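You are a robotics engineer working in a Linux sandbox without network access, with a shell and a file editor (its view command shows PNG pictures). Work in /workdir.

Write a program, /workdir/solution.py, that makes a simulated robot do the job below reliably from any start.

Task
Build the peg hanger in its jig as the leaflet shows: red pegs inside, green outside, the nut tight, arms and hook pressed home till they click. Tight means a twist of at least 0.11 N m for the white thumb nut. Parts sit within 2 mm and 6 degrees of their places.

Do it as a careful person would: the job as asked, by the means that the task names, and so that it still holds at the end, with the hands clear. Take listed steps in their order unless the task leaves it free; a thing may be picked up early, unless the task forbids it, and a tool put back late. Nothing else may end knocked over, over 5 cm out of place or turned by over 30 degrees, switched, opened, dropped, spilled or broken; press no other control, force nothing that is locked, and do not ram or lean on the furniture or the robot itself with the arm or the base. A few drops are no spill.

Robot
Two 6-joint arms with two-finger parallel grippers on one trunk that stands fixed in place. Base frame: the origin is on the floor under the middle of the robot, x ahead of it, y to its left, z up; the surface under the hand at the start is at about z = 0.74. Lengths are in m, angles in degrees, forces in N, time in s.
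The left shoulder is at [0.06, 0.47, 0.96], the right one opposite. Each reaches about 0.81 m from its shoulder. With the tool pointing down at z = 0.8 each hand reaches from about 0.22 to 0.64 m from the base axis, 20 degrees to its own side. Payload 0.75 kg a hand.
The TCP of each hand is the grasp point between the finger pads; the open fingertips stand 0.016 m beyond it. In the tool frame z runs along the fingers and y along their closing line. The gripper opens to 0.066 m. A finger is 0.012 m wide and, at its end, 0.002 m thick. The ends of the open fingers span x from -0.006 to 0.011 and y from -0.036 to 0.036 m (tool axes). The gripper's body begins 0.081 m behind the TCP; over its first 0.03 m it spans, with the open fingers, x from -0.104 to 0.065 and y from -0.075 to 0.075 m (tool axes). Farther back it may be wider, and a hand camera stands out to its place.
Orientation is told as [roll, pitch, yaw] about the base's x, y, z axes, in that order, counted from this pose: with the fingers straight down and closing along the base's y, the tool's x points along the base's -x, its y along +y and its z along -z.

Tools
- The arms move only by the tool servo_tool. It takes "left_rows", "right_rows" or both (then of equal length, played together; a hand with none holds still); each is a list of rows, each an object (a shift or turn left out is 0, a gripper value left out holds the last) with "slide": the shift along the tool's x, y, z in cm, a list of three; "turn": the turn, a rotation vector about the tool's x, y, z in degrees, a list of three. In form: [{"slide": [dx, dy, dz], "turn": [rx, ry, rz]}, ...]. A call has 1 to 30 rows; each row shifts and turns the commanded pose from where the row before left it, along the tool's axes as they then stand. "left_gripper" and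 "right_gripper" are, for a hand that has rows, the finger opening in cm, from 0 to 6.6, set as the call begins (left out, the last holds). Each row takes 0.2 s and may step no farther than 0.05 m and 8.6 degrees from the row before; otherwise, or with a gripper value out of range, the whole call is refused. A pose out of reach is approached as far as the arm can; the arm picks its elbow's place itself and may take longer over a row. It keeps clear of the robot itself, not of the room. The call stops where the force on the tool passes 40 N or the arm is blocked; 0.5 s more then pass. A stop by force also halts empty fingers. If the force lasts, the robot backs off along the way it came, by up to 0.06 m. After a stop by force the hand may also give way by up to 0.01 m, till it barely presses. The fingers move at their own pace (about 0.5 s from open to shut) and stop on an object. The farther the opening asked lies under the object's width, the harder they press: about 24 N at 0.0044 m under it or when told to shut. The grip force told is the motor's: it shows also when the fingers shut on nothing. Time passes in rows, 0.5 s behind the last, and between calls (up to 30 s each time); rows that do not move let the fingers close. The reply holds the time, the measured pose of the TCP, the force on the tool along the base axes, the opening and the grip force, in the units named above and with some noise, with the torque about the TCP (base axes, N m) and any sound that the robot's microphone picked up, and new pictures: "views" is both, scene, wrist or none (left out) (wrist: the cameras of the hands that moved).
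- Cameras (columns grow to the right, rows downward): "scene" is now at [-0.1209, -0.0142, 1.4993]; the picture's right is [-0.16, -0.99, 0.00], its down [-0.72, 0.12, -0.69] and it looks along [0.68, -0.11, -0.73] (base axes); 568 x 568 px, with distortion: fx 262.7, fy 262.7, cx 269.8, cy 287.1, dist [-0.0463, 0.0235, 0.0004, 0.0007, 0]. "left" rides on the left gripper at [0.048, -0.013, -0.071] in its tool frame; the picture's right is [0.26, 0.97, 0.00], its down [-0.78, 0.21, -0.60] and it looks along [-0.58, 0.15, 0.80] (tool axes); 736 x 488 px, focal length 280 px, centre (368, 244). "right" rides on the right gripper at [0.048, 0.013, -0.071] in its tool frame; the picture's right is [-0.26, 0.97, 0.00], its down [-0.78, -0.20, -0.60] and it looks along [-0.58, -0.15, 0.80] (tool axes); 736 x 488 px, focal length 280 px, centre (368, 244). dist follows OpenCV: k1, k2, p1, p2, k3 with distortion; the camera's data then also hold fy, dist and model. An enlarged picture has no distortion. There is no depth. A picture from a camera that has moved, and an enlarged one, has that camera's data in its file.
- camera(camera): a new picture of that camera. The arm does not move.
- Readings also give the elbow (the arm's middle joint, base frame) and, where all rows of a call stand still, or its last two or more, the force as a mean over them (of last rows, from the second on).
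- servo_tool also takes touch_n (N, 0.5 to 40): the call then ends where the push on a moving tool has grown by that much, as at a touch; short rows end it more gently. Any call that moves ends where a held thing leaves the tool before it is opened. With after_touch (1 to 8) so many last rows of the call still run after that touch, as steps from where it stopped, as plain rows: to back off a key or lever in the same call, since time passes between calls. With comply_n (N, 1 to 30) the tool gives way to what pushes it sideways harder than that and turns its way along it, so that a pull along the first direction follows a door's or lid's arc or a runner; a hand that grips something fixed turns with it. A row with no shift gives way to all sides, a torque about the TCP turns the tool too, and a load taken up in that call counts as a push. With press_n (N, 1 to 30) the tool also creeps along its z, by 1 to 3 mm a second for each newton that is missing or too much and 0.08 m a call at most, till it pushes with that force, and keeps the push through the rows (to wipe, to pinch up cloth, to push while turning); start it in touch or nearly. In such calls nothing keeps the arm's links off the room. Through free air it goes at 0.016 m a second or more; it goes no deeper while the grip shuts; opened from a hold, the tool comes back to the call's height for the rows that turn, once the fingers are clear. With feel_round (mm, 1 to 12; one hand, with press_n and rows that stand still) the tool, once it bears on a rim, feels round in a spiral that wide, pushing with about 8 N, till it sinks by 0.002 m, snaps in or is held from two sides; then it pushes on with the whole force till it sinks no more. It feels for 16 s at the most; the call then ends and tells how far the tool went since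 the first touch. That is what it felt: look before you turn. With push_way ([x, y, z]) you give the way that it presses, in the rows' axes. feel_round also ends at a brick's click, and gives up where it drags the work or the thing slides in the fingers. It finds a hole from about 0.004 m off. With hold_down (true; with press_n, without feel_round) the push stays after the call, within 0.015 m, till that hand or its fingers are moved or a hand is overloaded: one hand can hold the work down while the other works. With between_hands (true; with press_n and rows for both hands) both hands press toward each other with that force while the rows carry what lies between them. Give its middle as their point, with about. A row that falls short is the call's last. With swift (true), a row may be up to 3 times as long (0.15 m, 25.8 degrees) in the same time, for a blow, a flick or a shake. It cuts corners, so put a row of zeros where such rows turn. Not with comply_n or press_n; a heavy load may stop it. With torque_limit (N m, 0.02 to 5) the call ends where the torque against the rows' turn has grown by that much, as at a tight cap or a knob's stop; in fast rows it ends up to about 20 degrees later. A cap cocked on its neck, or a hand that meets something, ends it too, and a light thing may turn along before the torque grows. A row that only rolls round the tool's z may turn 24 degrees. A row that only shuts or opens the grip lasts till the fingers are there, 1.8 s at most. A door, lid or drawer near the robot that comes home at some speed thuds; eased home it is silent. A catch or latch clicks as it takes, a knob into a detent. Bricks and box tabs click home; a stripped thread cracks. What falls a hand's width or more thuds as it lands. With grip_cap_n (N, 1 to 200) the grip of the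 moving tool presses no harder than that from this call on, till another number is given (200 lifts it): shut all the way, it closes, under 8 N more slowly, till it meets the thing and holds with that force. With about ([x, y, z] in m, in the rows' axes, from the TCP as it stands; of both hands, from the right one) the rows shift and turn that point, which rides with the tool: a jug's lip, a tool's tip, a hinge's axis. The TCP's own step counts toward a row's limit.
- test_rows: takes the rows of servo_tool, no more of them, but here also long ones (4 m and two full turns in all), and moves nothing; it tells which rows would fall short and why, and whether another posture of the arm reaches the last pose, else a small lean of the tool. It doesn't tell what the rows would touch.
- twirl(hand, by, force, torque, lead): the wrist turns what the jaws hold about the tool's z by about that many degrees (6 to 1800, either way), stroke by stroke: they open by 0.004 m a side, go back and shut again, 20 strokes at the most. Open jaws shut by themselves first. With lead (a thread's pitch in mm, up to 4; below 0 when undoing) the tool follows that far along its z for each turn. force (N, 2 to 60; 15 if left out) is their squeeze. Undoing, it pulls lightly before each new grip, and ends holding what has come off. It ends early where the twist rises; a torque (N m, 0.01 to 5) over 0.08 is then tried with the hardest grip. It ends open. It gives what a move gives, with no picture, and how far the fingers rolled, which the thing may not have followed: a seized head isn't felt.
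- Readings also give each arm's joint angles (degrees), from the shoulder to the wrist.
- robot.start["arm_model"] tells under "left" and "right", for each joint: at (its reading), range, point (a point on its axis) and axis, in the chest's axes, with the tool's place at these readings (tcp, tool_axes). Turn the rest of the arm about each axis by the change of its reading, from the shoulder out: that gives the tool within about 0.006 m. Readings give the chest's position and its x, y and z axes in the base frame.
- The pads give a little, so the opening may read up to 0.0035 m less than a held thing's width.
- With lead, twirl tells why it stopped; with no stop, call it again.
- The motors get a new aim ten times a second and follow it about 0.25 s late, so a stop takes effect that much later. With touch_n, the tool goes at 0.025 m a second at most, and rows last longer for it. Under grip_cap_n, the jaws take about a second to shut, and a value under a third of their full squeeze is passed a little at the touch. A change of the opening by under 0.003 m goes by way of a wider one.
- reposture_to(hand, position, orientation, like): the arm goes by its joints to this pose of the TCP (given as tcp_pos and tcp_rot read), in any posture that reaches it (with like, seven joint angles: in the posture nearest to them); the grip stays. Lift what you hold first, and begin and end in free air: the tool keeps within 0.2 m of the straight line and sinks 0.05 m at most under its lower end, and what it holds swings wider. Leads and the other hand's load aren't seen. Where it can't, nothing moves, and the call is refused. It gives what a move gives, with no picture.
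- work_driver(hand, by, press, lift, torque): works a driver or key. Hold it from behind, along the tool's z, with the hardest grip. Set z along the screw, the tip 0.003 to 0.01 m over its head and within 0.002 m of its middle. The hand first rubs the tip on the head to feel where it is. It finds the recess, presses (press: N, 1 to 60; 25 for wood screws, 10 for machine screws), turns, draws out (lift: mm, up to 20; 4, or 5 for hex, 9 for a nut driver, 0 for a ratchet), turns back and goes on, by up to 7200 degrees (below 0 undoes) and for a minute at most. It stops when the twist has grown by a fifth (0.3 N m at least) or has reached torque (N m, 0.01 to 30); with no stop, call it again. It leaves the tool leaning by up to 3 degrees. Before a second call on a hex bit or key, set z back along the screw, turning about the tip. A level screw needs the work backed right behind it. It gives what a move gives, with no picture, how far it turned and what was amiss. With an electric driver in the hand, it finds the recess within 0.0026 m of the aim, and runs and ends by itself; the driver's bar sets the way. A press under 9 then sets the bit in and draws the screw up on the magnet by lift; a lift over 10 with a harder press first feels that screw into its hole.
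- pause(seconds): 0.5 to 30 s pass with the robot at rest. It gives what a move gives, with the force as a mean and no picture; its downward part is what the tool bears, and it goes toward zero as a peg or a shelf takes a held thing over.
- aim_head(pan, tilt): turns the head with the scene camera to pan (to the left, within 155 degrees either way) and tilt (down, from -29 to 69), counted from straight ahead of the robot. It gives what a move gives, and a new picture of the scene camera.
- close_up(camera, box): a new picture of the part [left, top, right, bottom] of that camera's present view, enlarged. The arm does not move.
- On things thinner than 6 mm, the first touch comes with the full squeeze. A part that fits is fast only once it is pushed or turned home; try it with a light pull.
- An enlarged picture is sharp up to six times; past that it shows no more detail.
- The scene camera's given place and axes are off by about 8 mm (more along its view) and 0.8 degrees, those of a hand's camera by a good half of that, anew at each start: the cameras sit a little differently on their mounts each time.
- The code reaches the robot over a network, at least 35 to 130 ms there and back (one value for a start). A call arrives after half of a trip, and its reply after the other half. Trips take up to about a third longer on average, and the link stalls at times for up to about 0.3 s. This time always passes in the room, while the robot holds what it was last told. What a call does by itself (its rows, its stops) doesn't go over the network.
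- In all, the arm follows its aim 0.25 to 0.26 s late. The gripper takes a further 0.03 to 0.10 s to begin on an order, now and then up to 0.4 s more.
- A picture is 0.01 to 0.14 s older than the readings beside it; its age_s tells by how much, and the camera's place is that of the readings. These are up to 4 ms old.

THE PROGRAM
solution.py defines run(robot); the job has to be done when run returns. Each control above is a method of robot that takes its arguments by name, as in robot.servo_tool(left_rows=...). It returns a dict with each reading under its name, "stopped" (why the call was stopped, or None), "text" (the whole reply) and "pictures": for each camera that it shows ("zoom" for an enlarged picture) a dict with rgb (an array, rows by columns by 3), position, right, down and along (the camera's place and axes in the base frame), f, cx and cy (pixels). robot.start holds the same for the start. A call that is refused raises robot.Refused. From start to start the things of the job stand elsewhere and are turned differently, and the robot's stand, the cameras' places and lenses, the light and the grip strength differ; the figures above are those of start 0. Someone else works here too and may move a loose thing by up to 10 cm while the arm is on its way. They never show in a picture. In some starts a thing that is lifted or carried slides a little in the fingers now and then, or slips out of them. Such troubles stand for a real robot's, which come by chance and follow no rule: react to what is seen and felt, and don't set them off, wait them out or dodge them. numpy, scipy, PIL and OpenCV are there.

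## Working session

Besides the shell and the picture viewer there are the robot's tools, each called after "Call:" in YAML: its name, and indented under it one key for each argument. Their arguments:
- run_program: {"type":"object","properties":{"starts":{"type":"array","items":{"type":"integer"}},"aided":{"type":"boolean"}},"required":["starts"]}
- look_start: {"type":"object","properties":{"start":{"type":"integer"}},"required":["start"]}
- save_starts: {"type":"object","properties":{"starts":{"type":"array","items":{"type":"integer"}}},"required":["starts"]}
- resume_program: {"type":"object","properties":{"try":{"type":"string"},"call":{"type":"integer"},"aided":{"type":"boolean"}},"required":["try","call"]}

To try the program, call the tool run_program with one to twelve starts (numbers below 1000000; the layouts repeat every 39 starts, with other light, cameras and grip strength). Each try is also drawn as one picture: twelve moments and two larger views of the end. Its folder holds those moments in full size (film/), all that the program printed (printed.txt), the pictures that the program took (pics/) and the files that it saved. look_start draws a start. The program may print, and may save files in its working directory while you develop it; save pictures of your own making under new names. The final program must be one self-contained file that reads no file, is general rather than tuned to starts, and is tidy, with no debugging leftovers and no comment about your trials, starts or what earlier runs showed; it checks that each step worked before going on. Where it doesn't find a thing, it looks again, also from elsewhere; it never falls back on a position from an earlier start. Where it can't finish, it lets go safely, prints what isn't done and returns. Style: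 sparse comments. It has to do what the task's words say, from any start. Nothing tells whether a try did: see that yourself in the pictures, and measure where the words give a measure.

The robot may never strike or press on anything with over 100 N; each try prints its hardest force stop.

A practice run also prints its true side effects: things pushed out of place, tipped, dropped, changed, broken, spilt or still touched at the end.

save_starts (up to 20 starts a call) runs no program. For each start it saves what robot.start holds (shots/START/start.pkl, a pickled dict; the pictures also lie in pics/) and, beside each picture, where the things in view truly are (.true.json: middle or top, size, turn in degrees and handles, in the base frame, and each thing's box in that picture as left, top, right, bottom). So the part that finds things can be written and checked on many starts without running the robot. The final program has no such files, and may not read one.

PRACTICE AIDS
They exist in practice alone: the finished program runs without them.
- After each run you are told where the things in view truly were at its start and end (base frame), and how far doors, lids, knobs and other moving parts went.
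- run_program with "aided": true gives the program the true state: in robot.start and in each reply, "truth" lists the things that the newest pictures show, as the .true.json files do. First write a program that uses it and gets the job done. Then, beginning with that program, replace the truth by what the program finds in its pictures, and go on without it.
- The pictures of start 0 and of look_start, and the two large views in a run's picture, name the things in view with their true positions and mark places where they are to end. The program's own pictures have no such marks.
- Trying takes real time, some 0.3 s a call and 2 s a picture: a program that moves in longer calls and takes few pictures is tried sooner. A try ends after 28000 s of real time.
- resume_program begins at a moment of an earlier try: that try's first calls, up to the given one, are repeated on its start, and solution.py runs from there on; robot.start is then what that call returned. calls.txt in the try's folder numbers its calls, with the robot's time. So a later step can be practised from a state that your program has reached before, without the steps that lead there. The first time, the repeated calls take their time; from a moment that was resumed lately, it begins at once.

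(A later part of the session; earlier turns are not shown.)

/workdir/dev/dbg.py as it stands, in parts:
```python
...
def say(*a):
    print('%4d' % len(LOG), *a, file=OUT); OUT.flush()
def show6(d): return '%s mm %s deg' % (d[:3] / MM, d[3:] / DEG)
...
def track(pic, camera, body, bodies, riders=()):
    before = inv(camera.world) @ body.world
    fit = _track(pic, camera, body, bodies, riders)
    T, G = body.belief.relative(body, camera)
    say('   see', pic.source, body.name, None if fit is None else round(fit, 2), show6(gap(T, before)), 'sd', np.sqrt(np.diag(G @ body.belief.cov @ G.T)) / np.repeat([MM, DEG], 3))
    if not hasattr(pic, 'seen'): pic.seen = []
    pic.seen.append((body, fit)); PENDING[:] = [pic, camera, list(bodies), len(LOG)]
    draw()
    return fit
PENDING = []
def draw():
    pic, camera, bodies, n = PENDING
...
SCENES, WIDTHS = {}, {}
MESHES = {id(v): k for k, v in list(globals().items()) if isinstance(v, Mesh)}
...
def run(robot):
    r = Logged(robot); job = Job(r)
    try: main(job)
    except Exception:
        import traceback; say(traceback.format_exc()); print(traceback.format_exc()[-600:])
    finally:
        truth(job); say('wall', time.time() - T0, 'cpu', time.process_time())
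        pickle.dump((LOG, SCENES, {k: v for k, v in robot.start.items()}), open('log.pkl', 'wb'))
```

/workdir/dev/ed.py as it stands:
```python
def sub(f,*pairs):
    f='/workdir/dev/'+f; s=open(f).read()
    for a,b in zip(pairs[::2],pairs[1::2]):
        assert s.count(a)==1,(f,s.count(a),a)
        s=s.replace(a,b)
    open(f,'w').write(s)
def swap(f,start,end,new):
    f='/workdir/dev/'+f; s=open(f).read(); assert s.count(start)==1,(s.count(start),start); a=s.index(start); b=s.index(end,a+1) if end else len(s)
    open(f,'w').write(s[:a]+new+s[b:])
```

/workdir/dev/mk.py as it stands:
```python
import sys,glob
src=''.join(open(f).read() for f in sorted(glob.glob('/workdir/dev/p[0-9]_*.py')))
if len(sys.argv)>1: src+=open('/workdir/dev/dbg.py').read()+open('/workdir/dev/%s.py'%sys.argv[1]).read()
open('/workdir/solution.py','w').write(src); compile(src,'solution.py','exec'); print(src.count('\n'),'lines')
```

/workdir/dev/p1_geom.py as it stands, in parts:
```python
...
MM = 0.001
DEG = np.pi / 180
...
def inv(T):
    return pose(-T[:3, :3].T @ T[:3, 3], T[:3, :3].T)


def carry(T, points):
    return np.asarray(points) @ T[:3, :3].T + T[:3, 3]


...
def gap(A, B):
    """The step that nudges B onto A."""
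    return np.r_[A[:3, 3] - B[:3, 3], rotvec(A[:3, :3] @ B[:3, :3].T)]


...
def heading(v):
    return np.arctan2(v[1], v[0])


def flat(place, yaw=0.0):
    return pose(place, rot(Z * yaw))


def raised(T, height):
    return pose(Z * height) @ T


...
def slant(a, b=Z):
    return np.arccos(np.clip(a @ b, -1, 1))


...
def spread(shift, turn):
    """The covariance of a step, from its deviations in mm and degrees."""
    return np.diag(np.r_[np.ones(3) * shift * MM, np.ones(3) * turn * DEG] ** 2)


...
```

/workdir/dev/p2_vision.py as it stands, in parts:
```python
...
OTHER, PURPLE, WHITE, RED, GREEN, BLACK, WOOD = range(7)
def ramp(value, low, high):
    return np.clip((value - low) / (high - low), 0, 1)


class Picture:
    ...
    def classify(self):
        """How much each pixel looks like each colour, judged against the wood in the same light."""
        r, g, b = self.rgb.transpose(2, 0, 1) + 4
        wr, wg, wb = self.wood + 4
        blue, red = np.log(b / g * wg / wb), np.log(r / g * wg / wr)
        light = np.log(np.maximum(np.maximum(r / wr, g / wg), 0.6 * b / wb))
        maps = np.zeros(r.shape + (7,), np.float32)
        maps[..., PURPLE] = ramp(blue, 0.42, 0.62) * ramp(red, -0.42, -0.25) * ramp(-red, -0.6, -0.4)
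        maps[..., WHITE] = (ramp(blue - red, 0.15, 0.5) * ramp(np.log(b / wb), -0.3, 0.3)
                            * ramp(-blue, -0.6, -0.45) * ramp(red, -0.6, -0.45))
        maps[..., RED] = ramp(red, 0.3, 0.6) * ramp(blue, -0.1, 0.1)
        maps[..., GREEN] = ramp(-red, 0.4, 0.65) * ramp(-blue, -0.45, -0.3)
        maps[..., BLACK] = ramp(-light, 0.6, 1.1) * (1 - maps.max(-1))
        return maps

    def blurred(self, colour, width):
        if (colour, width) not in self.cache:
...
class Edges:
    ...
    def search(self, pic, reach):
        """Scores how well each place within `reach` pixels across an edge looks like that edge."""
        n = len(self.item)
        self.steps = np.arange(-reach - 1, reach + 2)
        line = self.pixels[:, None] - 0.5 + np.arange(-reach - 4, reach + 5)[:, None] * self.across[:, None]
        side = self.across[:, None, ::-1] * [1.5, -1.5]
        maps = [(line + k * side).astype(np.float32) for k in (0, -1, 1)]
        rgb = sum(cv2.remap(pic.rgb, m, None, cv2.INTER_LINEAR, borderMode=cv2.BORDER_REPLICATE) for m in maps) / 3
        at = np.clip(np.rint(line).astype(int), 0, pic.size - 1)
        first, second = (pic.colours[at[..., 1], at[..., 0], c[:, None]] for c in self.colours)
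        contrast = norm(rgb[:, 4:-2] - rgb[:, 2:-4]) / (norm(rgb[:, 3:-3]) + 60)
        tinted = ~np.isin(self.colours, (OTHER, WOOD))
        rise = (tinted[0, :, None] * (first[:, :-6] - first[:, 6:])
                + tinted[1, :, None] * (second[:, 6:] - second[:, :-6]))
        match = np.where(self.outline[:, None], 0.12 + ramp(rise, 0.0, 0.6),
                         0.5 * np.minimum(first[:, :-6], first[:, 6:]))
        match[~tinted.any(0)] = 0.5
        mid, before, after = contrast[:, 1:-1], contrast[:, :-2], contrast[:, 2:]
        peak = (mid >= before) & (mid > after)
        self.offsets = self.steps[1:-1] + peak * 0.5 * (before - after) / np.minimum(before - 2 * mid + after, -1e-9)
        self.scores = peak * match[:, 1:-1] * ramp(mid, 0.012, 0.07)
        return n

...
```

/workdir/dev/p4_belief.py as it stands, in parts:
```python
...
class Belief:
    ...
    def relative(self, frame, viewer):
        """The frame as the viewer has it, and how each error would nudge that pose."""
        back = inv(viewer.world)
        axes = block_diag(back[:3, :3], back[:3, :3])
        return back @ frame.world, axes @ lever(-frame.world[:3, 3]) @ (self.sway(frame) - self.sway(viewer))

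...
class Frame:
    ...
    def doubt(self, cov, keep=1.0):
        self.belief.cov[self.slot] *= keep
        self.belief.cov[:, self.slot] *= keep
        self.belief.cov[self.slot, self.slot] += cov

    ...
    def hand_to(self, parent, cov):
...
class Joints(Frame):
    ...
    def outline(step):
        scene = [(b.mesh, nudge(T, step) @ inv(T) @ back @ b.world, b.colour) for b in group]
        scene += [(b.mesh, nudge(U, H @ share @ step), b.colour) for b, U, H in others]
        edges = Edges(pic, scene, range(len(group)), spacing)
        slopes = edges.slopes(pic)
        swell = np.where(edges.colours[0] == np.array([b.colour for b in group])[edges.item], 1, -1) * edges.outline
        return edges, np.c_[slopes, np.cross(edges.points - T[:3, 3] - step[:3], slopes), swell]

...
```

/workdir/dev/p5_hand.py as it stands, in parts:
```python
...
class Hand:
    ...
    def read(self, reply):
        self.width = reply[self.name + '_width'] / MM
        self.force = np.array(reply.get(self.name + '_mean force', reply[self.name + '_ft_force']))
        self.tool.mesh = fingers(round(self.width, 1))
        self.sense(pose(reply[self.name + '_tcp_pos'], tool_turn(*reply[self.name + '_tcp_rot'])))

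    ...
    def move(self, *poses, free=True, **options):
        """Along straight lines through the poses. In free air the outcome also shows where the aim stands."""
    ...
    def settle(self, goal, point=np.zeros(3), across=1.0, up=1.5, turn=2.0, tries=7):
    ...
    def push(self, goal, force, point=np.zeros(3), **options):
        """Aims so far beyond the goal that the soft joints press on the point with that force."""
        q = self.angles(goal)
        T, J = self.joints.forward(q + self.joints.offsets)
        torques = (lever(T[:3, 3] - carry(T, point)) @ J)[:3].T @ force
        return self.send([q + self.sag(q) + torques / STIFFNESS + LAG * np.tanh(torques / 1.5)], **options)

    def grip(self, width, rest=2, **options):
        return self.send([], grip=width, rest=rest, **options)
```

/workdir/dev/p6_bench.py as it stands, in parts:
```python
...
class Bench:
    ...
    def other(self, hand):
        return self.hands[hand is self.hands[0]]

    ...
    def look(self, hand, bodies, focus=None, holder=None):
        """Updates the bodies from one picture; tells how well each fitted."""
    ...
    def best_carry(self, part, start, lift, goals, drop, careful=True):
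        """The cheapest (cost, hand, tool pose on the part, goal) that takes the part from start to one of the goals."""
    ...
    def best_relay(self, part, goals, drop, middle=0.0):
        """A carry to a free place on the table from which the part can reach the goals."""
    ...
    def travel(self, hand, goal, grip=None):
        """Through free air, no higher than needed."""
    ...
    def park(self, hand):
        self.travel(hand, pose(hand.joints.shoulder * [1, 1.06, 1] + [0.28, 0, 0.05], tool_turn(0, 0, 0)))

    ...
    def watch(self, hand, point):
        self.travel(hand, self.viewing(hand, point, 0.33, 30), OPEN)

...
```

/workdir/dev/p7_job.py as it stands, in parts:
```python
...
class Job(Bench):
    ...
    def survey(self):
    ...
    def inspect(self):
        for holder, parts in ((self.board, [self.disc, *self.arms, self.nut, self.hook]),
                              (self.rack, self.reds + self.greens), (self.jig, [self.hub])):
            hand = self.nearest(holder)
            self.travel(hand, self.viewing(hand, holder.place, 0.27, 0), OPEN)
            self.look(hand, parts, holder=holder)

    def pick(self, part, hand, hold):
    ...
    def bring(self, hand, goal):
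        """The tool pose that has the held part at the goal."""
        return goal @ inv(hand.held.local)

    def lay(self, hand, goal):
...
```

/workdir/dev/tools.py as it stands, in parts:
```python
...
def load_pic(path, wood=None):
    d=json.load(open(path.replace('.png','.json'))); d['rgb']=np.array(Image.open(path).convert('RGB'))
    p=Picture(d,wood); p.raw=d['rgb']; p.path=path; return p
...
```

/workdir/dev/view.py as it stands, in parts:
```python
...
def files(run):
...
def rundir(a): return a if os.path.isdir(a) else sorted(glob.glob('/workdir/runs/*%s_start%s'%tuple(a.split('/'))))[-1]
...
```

```bash
cd /workdir; awk '$1>=34' runs/006_start0/trace.txt | grep -v ' est ' | sed 's/  */ /g' | cut -c1-170; cd dev; python3 view.py 006/0 2 0.7 85 86 87 88
```

```text
 34 see right jig 1.0 [-3. 2.5 1.4] mm [-0.1 -0.2 -0.1] deg sd [0.9 0.9 1.2 0.3 0.3 0.3]
 34 see right hub 0.98 [-0.5 0.2 0.1] mm [ 0. 0. -0.1] deg sd [0.1 0.1 0.7 0.2 0.2 0.1]
 34 left offsets [ 0.5 0.1 -0.1 -1.1 1. 1.9] mount [ 0.1 0.8 -5.6] mm [ 0. -0. -0.1] deg
 34 right offsets [ 0.5 0.1 -0.2 -1.2 0.2 -0.9] mount [ 0.1 -4.6 -3.8] mm [0. 0.1 0.4] deg
 35 left move at [ 339.6 500.9 1011.1] err [-0.4 2.6 0.9] mm [ 0.2 -0.1 0.3] deg w 65.9 F [4.1 0.1 0.8] 
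 36 right move at [ 341. -498.5 1011.6] err [ 1. -0.4 1.4] mm [-0.2 -0.6 0.2] deg w 65.9 F [ 3.8 -0.2 1.1] 
 36 PLAN hook 8.4 left pick lean 28 yaw -91 goal [330. -90. 739.8] yaw -60 lean 28
 37 left move at [493.3 81.3 819.8] err [-1.7 -1.6 -1.8] mm [-0. 0.3 -0.2] deg w 65.9 F [-6.4 4. 1.4] 
 38 see left hook 0.89 [-1.2 -0.2 0.3] mm [-0.6 0.2 -0.6] deg sd [0.1 0.2 0.4 0.2 0.2 0.1]
 39 left move at [496.3 84.8 791.5] err [1.4 1. 0.1] mm [-0.2 0. -0.1] deg w 32.8 F [ 1.3 -0.6 1.8] 
 40 see left hook 0.89 [-0.2 -0.5 0.8] mm [-0.1 -0.2 -0. ] deg sd [0.1 0.1 0.3 0.2 0.1 0.1]
 41 left move at [496.8 85.7 771.3] err [2.1 1.7 0.3] mm [-0. -0. 0.4] deg w 32.8 F [-2.2 -0.3 2.2] 
 42 left trim at [495.7 83.8 770.6] w 32.8 F [-0.2 1.1 1.2] asked [-2.1 -1.7 -0.3]
 42 left settle True at [495.7 83.8 770.6] err [ 1. -0.3 -0.3] mm [-0.5 -0.1 -0.2] deg w 32.8 F [-0.2 1.1 1.2] 
 43 left grip at [495.3 83.6 770.4] w 18.4 F [-0.8 0.6 1.6] 
 44 left move at [494.9 83.9 794.4] err [-0.4 0.3 -1. ] mm [-0.1 0. 0.2] deg w 18.4 F [ 7.4 -4.4 -4. ] 
 45 see left hook 0.78 [-0.1 0.2 0.8] mm [-0.1 -0.3 -0.3] deg sd [0.1 0.2 0.4 0.5 0.2 0.2]
 46 left move at [327.8 -88.6 788.3] err [-0.7 -0.8 1.1] mm [-0.4 -0.1 -0.1] deg w 18.4 F [0.1 0.1 1.6] 
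 47 see left hook 0.68 [ 0.2 -0.2 0. ] mm [ 0.1 -0.1 0.2] deg sd [0.1 0.2 0.4 0.5 0.2 0.2]
 48 left move at [326.5 -85.8 764.9] err [-2. 2. -2.5] mm [ 0.6 0.3 -0.3] deg w 18.4 F [-2.6 6.7 1.5] 
 48 left settle True at [326.5 -85.8 764.9] err [-2.1 2.3 -1.6] mm [ 0.6 0.3 -0.3] deg w 18.4 F [-2.6 6.7 1.5] 
 49 left move at [327.9 -88.1 762.7] err [-0.5 -0.3 2.2] mm [-0.1 0.1 0.3] deg w 18.4 F [-4.2 5.9 5.1] 
 50 left grip at [327.1 -87.9 760.7] w 31.3 F [-2.9 5.1 2.5] 
 51 left move at [326.9 -85.4 847.1] err [-0.2 2.5 -3.6] mm [0.6 0.3 0. ] deg w 31.3 F [-0.8 -0.6 -2.6] 
 51 PLAN arm 1.2 left pick lean 4 yaw -1 goal [300. 30. 751.9] yaw 0 lean 2
 52 left move at [587.6 251.8 824.2] err [ 0.4 1.7 -1.3] mm [-0.3 -0.1 0.3] deg w 65.9 F [0.3 0.5 1.4] 
 53 see left arm 0.93 [ 0.4 1.3 -0.4] mm [0.3 0.1 0.3] deg sd [0.1 0.3 0.7 0.2 0.2 0.2]
 54 left move at [587.7 249.5 796.8] err [-0.2 -0.1 1.4] mm [-0.2 -0. 0.2] deg w 27.0 F [-3.4 1.4 1.9] 
 55 see left arm 0.93 [ 0.2 -0.2 -0.2] mm [ 0.1 -0.1 -0. ] deg sd [0.1 0.2 0.5 0.2 0.2 0.2]
 56 left move at [587. 248.7 776. ] err [-0.8 -1. 0.4] mm [-0.2 -0.1 0.3] deg w 27.0 F [ 1.6 -1. 2.1] 
 57 left trim at [587.3 248.9 773.8] w 27.0 F [ 2.2 -0.7 1.3] asked [ 0.8 1. -0.4]
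 58 left trim at [587. 249.1 773.6] w 27.0 F [-1.8 0.7 1. ] asked [0.5 0.8 1.8]
 59 left trim at [585.7 250.5 774.3] w 27.0 F [-9.5 3.6 1.3] asked [0.8 0.6 2. ]
 60 left trim at [587.7 251.2 775. ] w 27.0 F [-9.2 3.5 0.8] asked [ 2.2 -0.9 1.3]
 61 left trim at [587.2 249.7 775.4] w 27.0 F [-8.2 3.1 1.8] asked [ 0.1 -1.7 0.7]
 61 left settle True at [587.2 249.7 775.4] err [-0.6 0.1 -0.2] mm [0.1 0.3 0.1] deg w 27.0 F [-8.2 3.1 1.8] 
 62 left grip at [588.4 249.3 775.4] w 11.9 F [-5.2 1.7 1.2] 
 63 left move at [587.7 248.7 796.4] err [-0.7 -0.7 -4. ] mm [0.1 0.8 0.1] deg w 11.9 F [ 2.2 -0.6 -3. ] 
 64 see left arm 0.85 [-0.5 0.3 1.2] mm [-0.3 -0.4 -0.7] deg sd [0.1 0.2 0.4 0.2 0.3 0.2]
 65 left move at [328. 28.3 790.5] err [ 0.5 -1.6 1.3] mm [-0.3 0. 0.1] deg w 11.9 F [-0. 0.1 1.2] 
 66 see left arm 0.69 [ 0.7 -0.2 0.6] mm [-1.2 2.1 2.1] deg sd [0.1 0.2 0.4 0.2 0.3 0.2]
 67 left move at [330.2 29. 773.3] err [ 2.6 -1.2 3.7] mm [-0.4 -0.1 0.2] deg w 11.9 F [ 1.7 -1.9 1.1] 
 68 left trim at [328.8 31.1 768.2] w 11.9 F [ 0.3 -1.5 2.3] asked [-2.6 1.4 -4.6]
 68 left settle True at [328.8 31.1 768.2] err [ 1.2 0.7 -0.5] mm [-0.4 -0.1 0.3] deg w 11.9 F [ 0.3 -1.5 2.3] 
 69 left move at [328. 30.5 764.9] err [0.4 0.3 2.3] mm [-0.1 0.2 0. ] deg w 11.9 F [-5.4 8.3 6.1] 
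 70 left grip at [328.3 30.6 763. ] w 24.8 F [-3.2 5.6 2.3] 
 71 left move at [328.4 30.7 800.3] err [ 0. 0.1 -2.6] mm [-0. -0.1 0.2] deg w 24.8 F [-0.2 -0.2 -2.8] 
 72 left move at [ 339.7 499.4 1011.2] err [-0.3 1.1 1. ] mm [-0.4 -0.3 0.2] deg w 24.8 F [ 3.9 -0.3 1.1] 
 73 see scene hook 0.99 [-2.2 -0. 0.5] mm [ 0.2 -0.2 -0.3] deg sd [0.2 0.3 1. 0.2 0.2 0.2]
 73 see scene arm 0.96 [ 0.9 -1.4 1.3] mm [-0.1 -0.7 -0.3] deg sd [0.2 0.3 1. 0.3 0.2 0.3]
 73 PLAN arm 1.2 right pick lean 16 yaw 1 goal [ 573.8 -149. 830.3] yaw 0 lean 22
 74 right move at [326. 30.5 816.8] err [-0.1 1. 1.5] mm [0.2 0. 0.3] deg w 65.9 F [-2.7 -6.7 1.1] 
 75 see right arm 0.89 [-0.9 1.3 -0.2] mm [-0. -0.6 -0.5] deg sd [0.1 0.3 0.7 0.2 0.2 0.2]
 76 right move at [326.5 30.1 787. ] err [0.1 0.3 1.7] mm [0.2 0.1 0.1] deg w 27.0 F [-0.7 -1.8 1.9] 
 77 see right arm 0.8 [-0.2 0.2 -0.6] mm [ 0. -0.2 -0.1] deg sd [0.1 0.2 0.6 0.2 0.2 0.2]
 78 right move at [326.5 28.5 764.3] err [ 0.1 -1.3 -1.2] mm [-0.1 0.2 -0.2] deg w 27.0 F [-2.8 -5.5 2.1] 
 79 right trim at [327.2 29.4 765.4] w 27.0 F [-2.7 -6.6 1.7] asked [-0. 1.4 1.2]
 79 right settle True at [327.2 29.4 765.4] err [ 0.7 -0.5 -0.1] mm [-0.1 0.1 -0.3] deg w 27.0 F [-2.7 -6.6 1.7] 
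 80 right grip at [327.5 30.3 765.2] w 11.9 F [-1.9 -4.1 1.4] 
 81 right move at [327.7 30.1 788.2] err [ 0.2 -0.2 -2. ] mm [-0.1 0.1 -0.1] deg w 11.9 F [ 3.2 7.4 -3.2] 
 82 see right arm 0.69 [0.5 0.2 1.4] mm [-0.2 -0.3 -0.3] deg sd [0.1 0.2 0.5 0.2 0.2 0.3]
 83 right move at [ 598.3 -155.6 879. ] err [ 2.2 -6.4 2.5] mm [ 0.1 0.1 -0.7] deg w 11.9 F [ 0.7 -0.1 1.6] 
 84 left move at [419.7 15.2 940.5] err [-2.7 -1.1 -0.1] mm [ 0. 0.2 -0.3] deg w 65.9 F [-4.5 5.3 -0.5] 
 85 see right hub 0.98 [ 0.1 -0.2 0.7] mm [-0.1 0.1 -0. ] deg sd [0.1 0.2 0.3 0.1 0.1 0.1]
 85 see right arm 0.5 [-0. -0.1 -0.6] mm [ 0. -0.1 -0. ] deg sd [0.1 0.1 0.4 0.1 0.1 0.2]
 86 see left hub 0.99 [-1.9 1.5 -0.5] mm [-0.2 -0.1 -0.1] deg sd [0.1 0.1 0.8 0.1 0.2 0.1]
 86 see left arm 0.2 [0. 0. 0.] mm [0. 0. 0.] deg sd [0.3 0.3 0.9 0.3 0.2 0.3]
 87 see right hub 1.0 [-0. 0. 0.] mm [-0. 0. -0.] deg sd [0.1 0.2 0.2 0.1 0.1 0.1]
 87 see right arm 0.51 [-0. -0. -0.4] mm [ 0. -0. 0.] deg sd [0.1 0.1 0.3 0.1 0.1 0.1]
 88 see left hub 0.99 [-0. -0. -0.2] mm [ 0. 0. -0.] deg sd [0.1 0.1 0.7 0.1 0.1 0.1]
 88 see left arm 0.2 [0. 0. 0.] mm [0. 0. 0.] deg sd [0.3 0.3 0.7 0.2 0.2 0.2]
 88 left offsets [ 0.5 -0.1 0.2 -0.9 0.7 2. ] mount [ 0.1 0.8 -5.7] mm [ 0. 0. -0.1] deg
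 88 right offsets [ 0.7 0.1 -0.1 -1.2 0. -0.7] mount [ 0.1 -4.8 -3.9] mm [-0. 0.1 0.4] deg
 88 wall 91.93725895881653 cpu 15.595925
```

View /workdir/tmp/a.png

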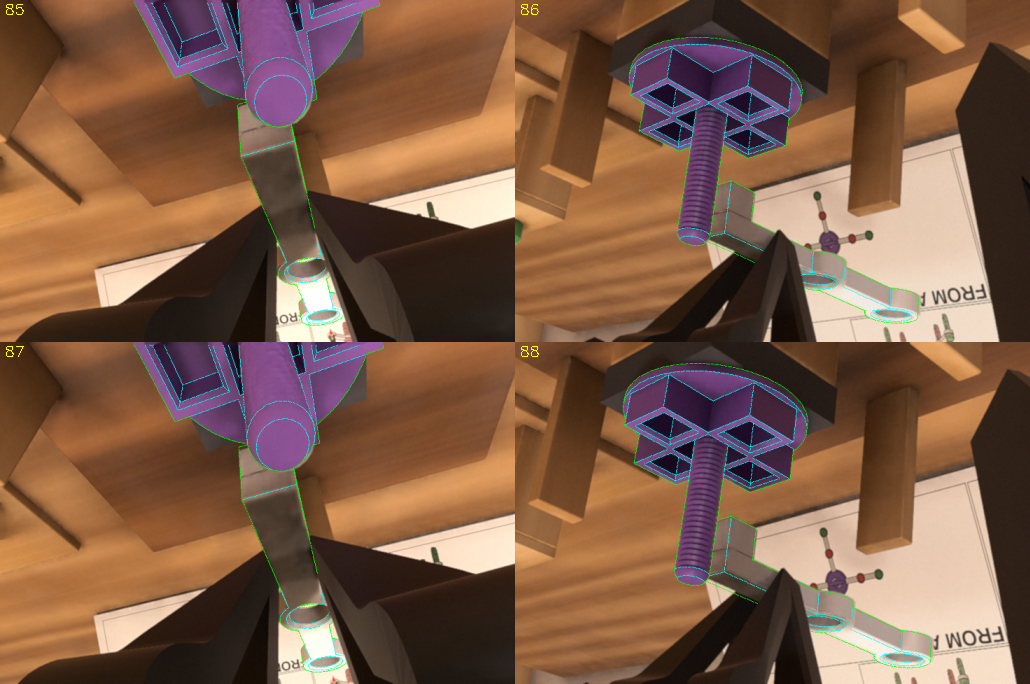

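```bash
cd /workdir/dev; python3 view.py 006/0 2 0.6 85c 86c 66 66c 82 47; python3 - <<'E'
import sys; sys.argv=['x']
exec(open('view.py').read().split("if __name__")[0])
LOG,SC,start,F=files(rundir('006/0'))
for n,pts in ((85,[(370,190),(385,280),(440,420),(250,200),(600,200),(200,420)]),(86,[(300,290),(320,320),(345,335),(430,380),(480,400),(520,430),(420,300),(380,260),(200,330),(600,330)])):
    p=load_pic(F[n],SC[n][2]); print(n,'wood',p.wood)
    for x,y in pts:
        r,g,b=p.rgb[y,x]+4; wr,wg,wb=p.wood+4
        print((x,y),p.rgb[y,x],'blue %.2f red %.2f light %.2f'%(np.log(b/g*wg/wb),np.log(r/g*wg/wr),np.log(b/wb)),p.colours[y,x,WHITE])
E
```

```text
85 wood [178.02 123.85  78.46]
(370, 190) [154.69 126.24 108.68] blue 0.29 red -0.16 light 0.31 0.8555636
(385, 280) [84.61 68.38 54.82] blue 0.23 red -0.15 light -0.34 0.0
(440, 420) [254.3  254.56 253.43] blue 0.43 red -0.35 light 1.14 1.0
(250, 200) [109.67  67.68  39.39] blue -0.06 red 0.11 light -0.64 0.0
(600, 200) [212.97 149.03  92.8 ] blue -0.02 red -0.00 light 0.16 0.0
(200, 420) [47.1  28.06 15.93] blue -0.04 red 0.11 light -1.42 0.0
86 wood [167.85 115.83  76.63]
(300, 290) [126.28 104.02  92.62] blue 0.28 red -0.17 light 0.18 0.7050384
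(320, 320) [118.63  95.94  83.44] blue 0.26 red -0.16 light 0.08 0.4871158
(345, 335) [120.96  98.83  88.69] blue 0.29 red -0.17 light 0.14 0.6443218
(430, 380) [150.25 128.24 115.81] blue 0.30 red -0.21 light 0.40 1.0
(480, 400) [175.03 154.03 144.16] blue 0.33 red -0.24 light 0.61 1.0
(520, 430) [227.27 209.27 196.83] blue 0.34 red -0.28 light 0.91 1.0
(420, 300) [228.98 198.28 174.28] blue 0.27 red -0.22 light 0.79 0.9689116
(380, 260) [80.9  62.77 50.5 ] blue 0.19 red -0.12 light -0.39 0.0
(200, 330) [184.67 127.36  78.37] blue -0.07 red 0.00 light 0.02 0.0
(600, 330) [231.74 203.44 179.91] blue 0.28 red -0.23 light 0.82 1.0
```

View /workdir/tmp/a.png

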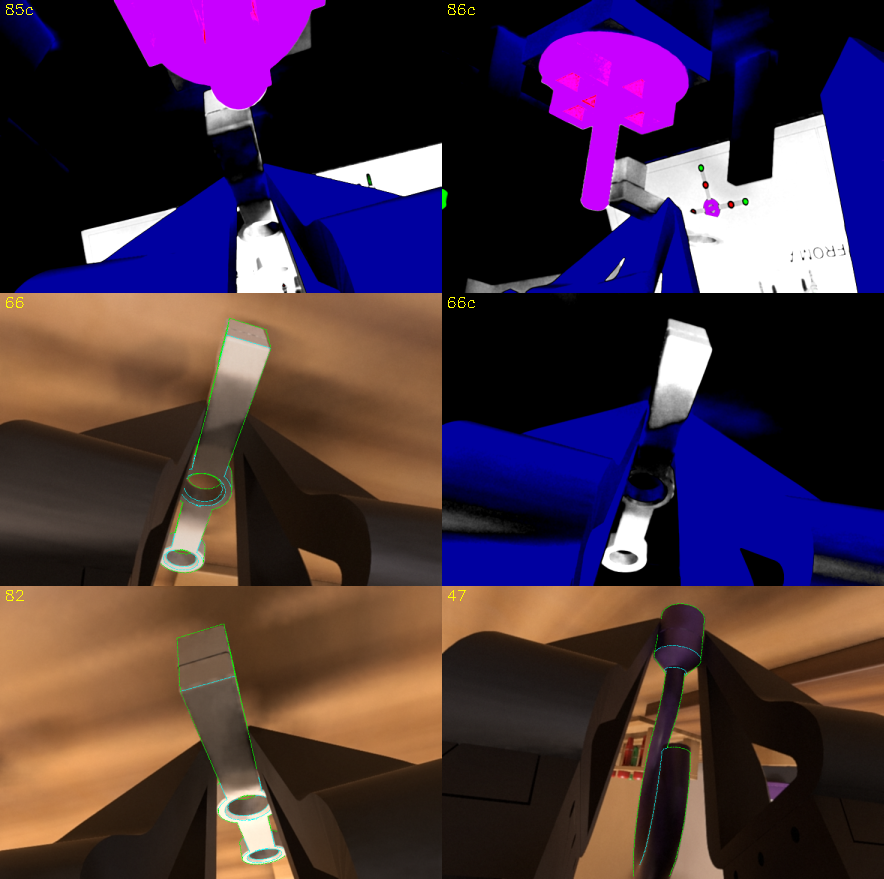

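```bash
cd /workdir/dev; python3 - <<'E'
from ed import *
sub('p2_vision.py',
"""        maps[..., WHITE] = (ramp(blue - red, 0.15, 0.5) * ramp(np.log(b / wb), -0.3, 0.3)
                            * ramp(-blue, -0.6, -0.45) * ramp(red, -0.6, -0.45))
""","",
"""        maps[..., BLACK] = ramp(-light, 0.6, 1.1) * (1 - maps.max(-1))
""","""        maps[..., BLACK] = ramp(-light, 0.6, 1.1) * (1 - maps.max(-1))
        maps[..., WHITE] = (ramp(blue - red, 0.12, 0.4) * ramp(np.log(b / wb), -1.0, 0.0)
                            * ramp(-blue, -0.6, -0.45) * ramp(red, -0.6, -0.45))
""",
"""        match = np.where(self.outline[:, None], 0.12 + ramp(rise, 0.0, 0.6),
""","""        inside = np.maximum(tinted[0, :, None] * first[:, :-6], tinted[1, :, None] * second[:, 6:])
        match = np.where(self.outline[:, None], 0.12 + np.maximum(ramp(rise, 0.0, 0.6), 0.35 * inside),
""")
sub('dbg.py',"""    before = inv(camera.world) @ body.world
""","""    before, G = body.belief.relative(body, camera)
    TRACKS.append(dict(n=len(LOG), wood=pic.wood, cov=G @ body.belief.cov @ G.T, body=item(body, camera), riders=[item(b, camera) for b in riders], others=[item(b, camera) for b in bodies if b is not body and b not in riders]))
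""","PENDING = []\n","""PENDING, TRACKS = [], []
def item(b, camera): return b.name, MESHES.get(id(b.mesh)) or ('fingers', WIDTHS.get(id(b.mesh))), inv(camera.world) @ b.world, b.colour
""","    if not hasattr(pic, 'seen')","    TRACKS[-1].update(fit=fit, after=T)\n    if not hasattr(pic, 'seen')",
"open('log.pkl', 'wb'))","open('log.pkl', 'wb')); pickle.dump(TRACKS, open('tracks.pkl', 'wb'))",
"""'sd', np.sqrt(np.diag(G @ body.belief.cov @ G.T)) / np.repeat([MM, DEG], 3))""",")")
E
cat > e4.py <<'E'
def tell(name, plan, part):
    cost, hand, hold, goal = plan
    say('PLAN', name, round(cost, 1), hand and hand.name, *(() if hand is None else ('pick lean %.0f yaw %.0f' % (slant(-(part.world @ hold)[:3, 2]) / DEG, heading(-(part.world @ hold)[:3, 0]) / DEG), 'goal', goal[:3, 3] / MM, 'yaw %.0f' % (heading(goal[:3, 0]) / DEG), 'lean %.0f' % (slant(-(goal @ hold)[:3, 2]) / DEG))))
def main(j):
    j.survey(); j.inspect()
    for h in j.hands: j.park(h)
    plan = j.best_relay(j.hook, (j.hub.world @ flat(Z * 0.033, -np.pi / 2))[None], 0.03, -0.15)
    _, hand, hold, goal = plan
    if j.pick(j.hook, hand, hold): j.lay(hand, goal)
    for part, yaw in zip(j.arms, (0, 90, -90, 180)):
        local = flat((0, 0, 0), yaw * DEG) @ flat(X * 0.02)
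        goals = (j.hub.world @ local)[None]
        _, hand, hold, goal = j.best_relay(part, goals, 0.03)
        if j.pick(part, hand, hold): j.lay(hand, goal)
        j.park(hand)
        j.look(None, [part])
        plan = j.best_carry(part, part.world, 0.025, goals, 0.03); tell('arm', plan, part)
        _, hand, hold, goal = plan
        if not j.pick(part, hand, hold): return
        at = lambda h: j.bring(hand, j.hub.world @ raised(local, h))
        def rel(tag): say('REL', tag, show6(gap(inv(j.hub.world) @ part.world, local)))
        def both(tag):
            part.doubt(spread(0.3, 1.0)); j.look(hand, [j.hub, part]); j.look(eye, [j.hub, part]); rel(tag)
        j.travel(hand, at(0.03))
        eye = j.other(hand); j.watch(eye, j.hub.place)
        both('hover')
        tip = carry(part.local, -Z * 0.012)
        hand.move(at(0.016), pace=0.006, rest=2)
        hand.settle(at(0.016), tip, across=0.7, up=1.5); rel('settled')
        both('low')
        hand.settle(at(0.015), tip, across=0.7, up=1.5); rel('settled')
        for force in (0, 6, 12, 20, 28):
            hand.push(at(0), -Z * force, Z * 0.012, pace=0.004, rest=2); rel('push %d' % force)
            if force in (0, 28): both('pushed')
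        hand.push(hand.tool.world, 0 * Z, pace=0.01, rest=2); rel('eased')
        hand.grip(24, 3)
        part.hand_to(j.hub, spread(1, 2)); hand.held = None
        hand.move(raised(hand.tool.world, 0.06), pace=0.015)
        both('released')
        j.park(hand); j.park(eye)
E
python3 mk.py e4
```

```text
1250 lines
```

Call:
run_program:
  starts: [0,7]

```text
start 0: the program ran to its end; ended at 417 s after 277 calls; force stops 0; side effects: none; picture: runs/007_start0/film.png
truly, at the start (base frame, m): white hanger arm middle [0.619, 0.249, 0.759], turned -1.0 degrees; red hanging peg middle [0.511, -0.37, 0.792], turned -91.0 degrees; green hanging peg middle [0.591, -0.371, 0.792], turned -91.0 degrees; white hanger arm middle [0.618, 0.189, 0.759], turned -1.0 degrees; red hanging peg middle [0.511, -0.42, 0.792], turned -91.0 degrees; green hanging peg middle [0.591, -0.421, 0.792], turned -91.0 degrees; white hanger arm middle [0.617, 0.129, 0.759], turned -1.0 degrees; red hanging peg middle [0.51, -0.47, 0.792], turned -91.0 degrees; green hanging peg middle [0.59, -0.471, 0.792], turned -91.0 degrees; white hanger arm middle [0.616, 0.069, 0.759], turned -1.0 degrees; red hanging peg middle [0.51, -0.52, 0.792], turned -91.0 degrees; green hanging peg middle [0.59, -0.521, 0.792], turned -91.0 degrees; purple cover disc middle [0.501, 0.241, 0.754], turned 89.0 degrees; white thumb nut middle [0.499, 0.161, 0.755], turned 89.0 degrees; purple swivel hook middle [0.498, 0.081, 0.795], turned -91.0 degrees; orange t-shirt middle [0.611, 0.479, 0.775], its own corners (two of the hem, then the upper outer ends) [[0.583, 0.445, 0.746], [0.594, 0.503, 0.745], [0.579, 0.565, 0.745], [0.648, 0.431, 0.745]], the middle of its top edge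 [0.627, 0.535, 0.766], 20% lying open
truly, at the end (base frame, m): white hanger arm middle [0.627, -0.152, 0.83], turned 0.0 degrees; red hanging peg middle [0.511, -0.37, 0.792], turned -91.0 degrees; green hanging peg middle [0.591, -0.371, 0.792], turned -91.0 degrees; white hanger arm middle [0.551, -0.078, 0.83], turned 91.0 degrees; red hanging peg middle [0.511, -0.42, 0.792], turned -91.0 degrees; green hanging peg middle [0.591, -0.421, 0.792], turned -91.0 degrees; white hanger arm middle [0.554, -0.227, 0.83], turned -89.0 degrees; red hanging peg middle [0.51, -0.47, 0.792], turned -91.0 degrees; green hanging peg middle [0.59, -0.471, 0.792], turned -91.0 degrees; white hanger arm middle [0.478, -0.153, 0.83], turned -180.0 degrees; red hanging peg middle [0.51, -0.52, 0.792], turned -91.0 degrees; green hanging peg middle [0.59, -0.521, 0.792], turned -91.0 degrees; purple cover disc middle [0.495, 0.243, 0.754], turned 89.0 degrees; white thumb nut middle [0.494, 0.163, 0.755], turned 89.0 degrees; purple swivel hook middle [0.335, -0.088, 0.786], turned -30.0 degrees; dish cloth middle [0.316, 0.494, 0.74], its own corners [[0.189, 0.624, 0.741], [0.184, 0.375, 0.741], [0.437, 0.368, 0.741], [0.441, 0.617, 0.741]], 100% lying open

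start 7: the program ran to its end; ended at 445 s after 297 calls; force stops 0; side effects: none; picture: runs/007_start7/film.png
truly, at the start (base frame, m): white hanger arm middle [0.614, 0.245, 0.759], turned 0.0 degrees; red hanging peg middle [0.506, -0.384, 0.792], turned -86.0 degrees; green hanging peg middle [0.586, -0.378, 0.792], turned -86.0 degrees; white hanger arm middle [0.614, 0.185, 0.759], turned 0.0 degrees; red hanging peg middle [0.51, -0.434, 0.792], turned -86.0 degrees; green hanging peg middle [0.59, -0.427, 0.792], turned -86.0 degrees; white hanger arm middle [0.614, 0.125, 0.759], turned 0.0 degrees; red hanging peg middle [0.514, -0.483, 0.792], turned -86.0 degrees; green hanging peg middle [0.594, -0.477, 0.792], turned -86.0 degrees; white hanger arm middle [0.614, 0.065, 0.759], turned 0.0 degrees; red hanging peg middle [0.518, -0.533, 0.792], turned -86.0 degrees; green hanging peg middle [0.598, -0.527, 0.792], turned -86.0 degrees; purple cover disc middle [0.495, 0.235, 0.754], turned 90.0 degrees; white thumb nut middle [0.495, 0.155, 0.755], turned 90.0 degrees; purple swivel hook middle [0.495, 0.075, 0.795], turned -90.0 degrees; peg board middle [0.562, -0.455, 0.777], turned -86.0 degrees
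truly, at the end (base frame, m): white hanger arm middle [0.627, -0.151, 0.83], turned 1.0 degrees; red hanging peg middle [0.506, -0.384, 0.792], turned -86.0 degrees; green hanging peg middle [0.586, -0.378, 0.792], turned -86.0 degrees; white hanger arm middle [0.552, -0.077, 0.83], turned 90.0 degrees; red hanging peg middle [0.51, -0.434, 0.792], turned -86.0 degrees; green hanging peg middle [0.59, -0.427, 0.792], turned -86.0 degrees; white hanger arm middle [0.554, -0.226, 0.83], turned -89.0 degrees; red hanging peg middle [0.514, -0.483, 0.792], turned -86.0 degrees; green hanging peg middle [0.594, -0.477, 0.792], turned -86.0 degrees; white hanger arm middle [0.478, -0.153, 0.83], turned -179.0 degrees; red hanging peg middle [0.518, -0.533, 0.792], turned -86.0 degrees; green hanging peg middle [0.598, -0.527, 0.792], turned -86.0 degrees; purple cover disc middle [0.491, 0.24, 0.754], turned 89.0 degrees; white thumb nut middle [0.49, 0.16, 0.755], turned 89.0 degrees; purple swivel hook middle [0.335, -0.09, 0.786], turned -29.0 degrees; dish cloth middle [0.316, 0.494, 0.74], its own corners [[0.189, 0.624, 0.741], [0.184, 0.375, 0.741], [0.437, 0.368, 0.741], [0.441, 0.617, 0.741]], 100% lying open
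```

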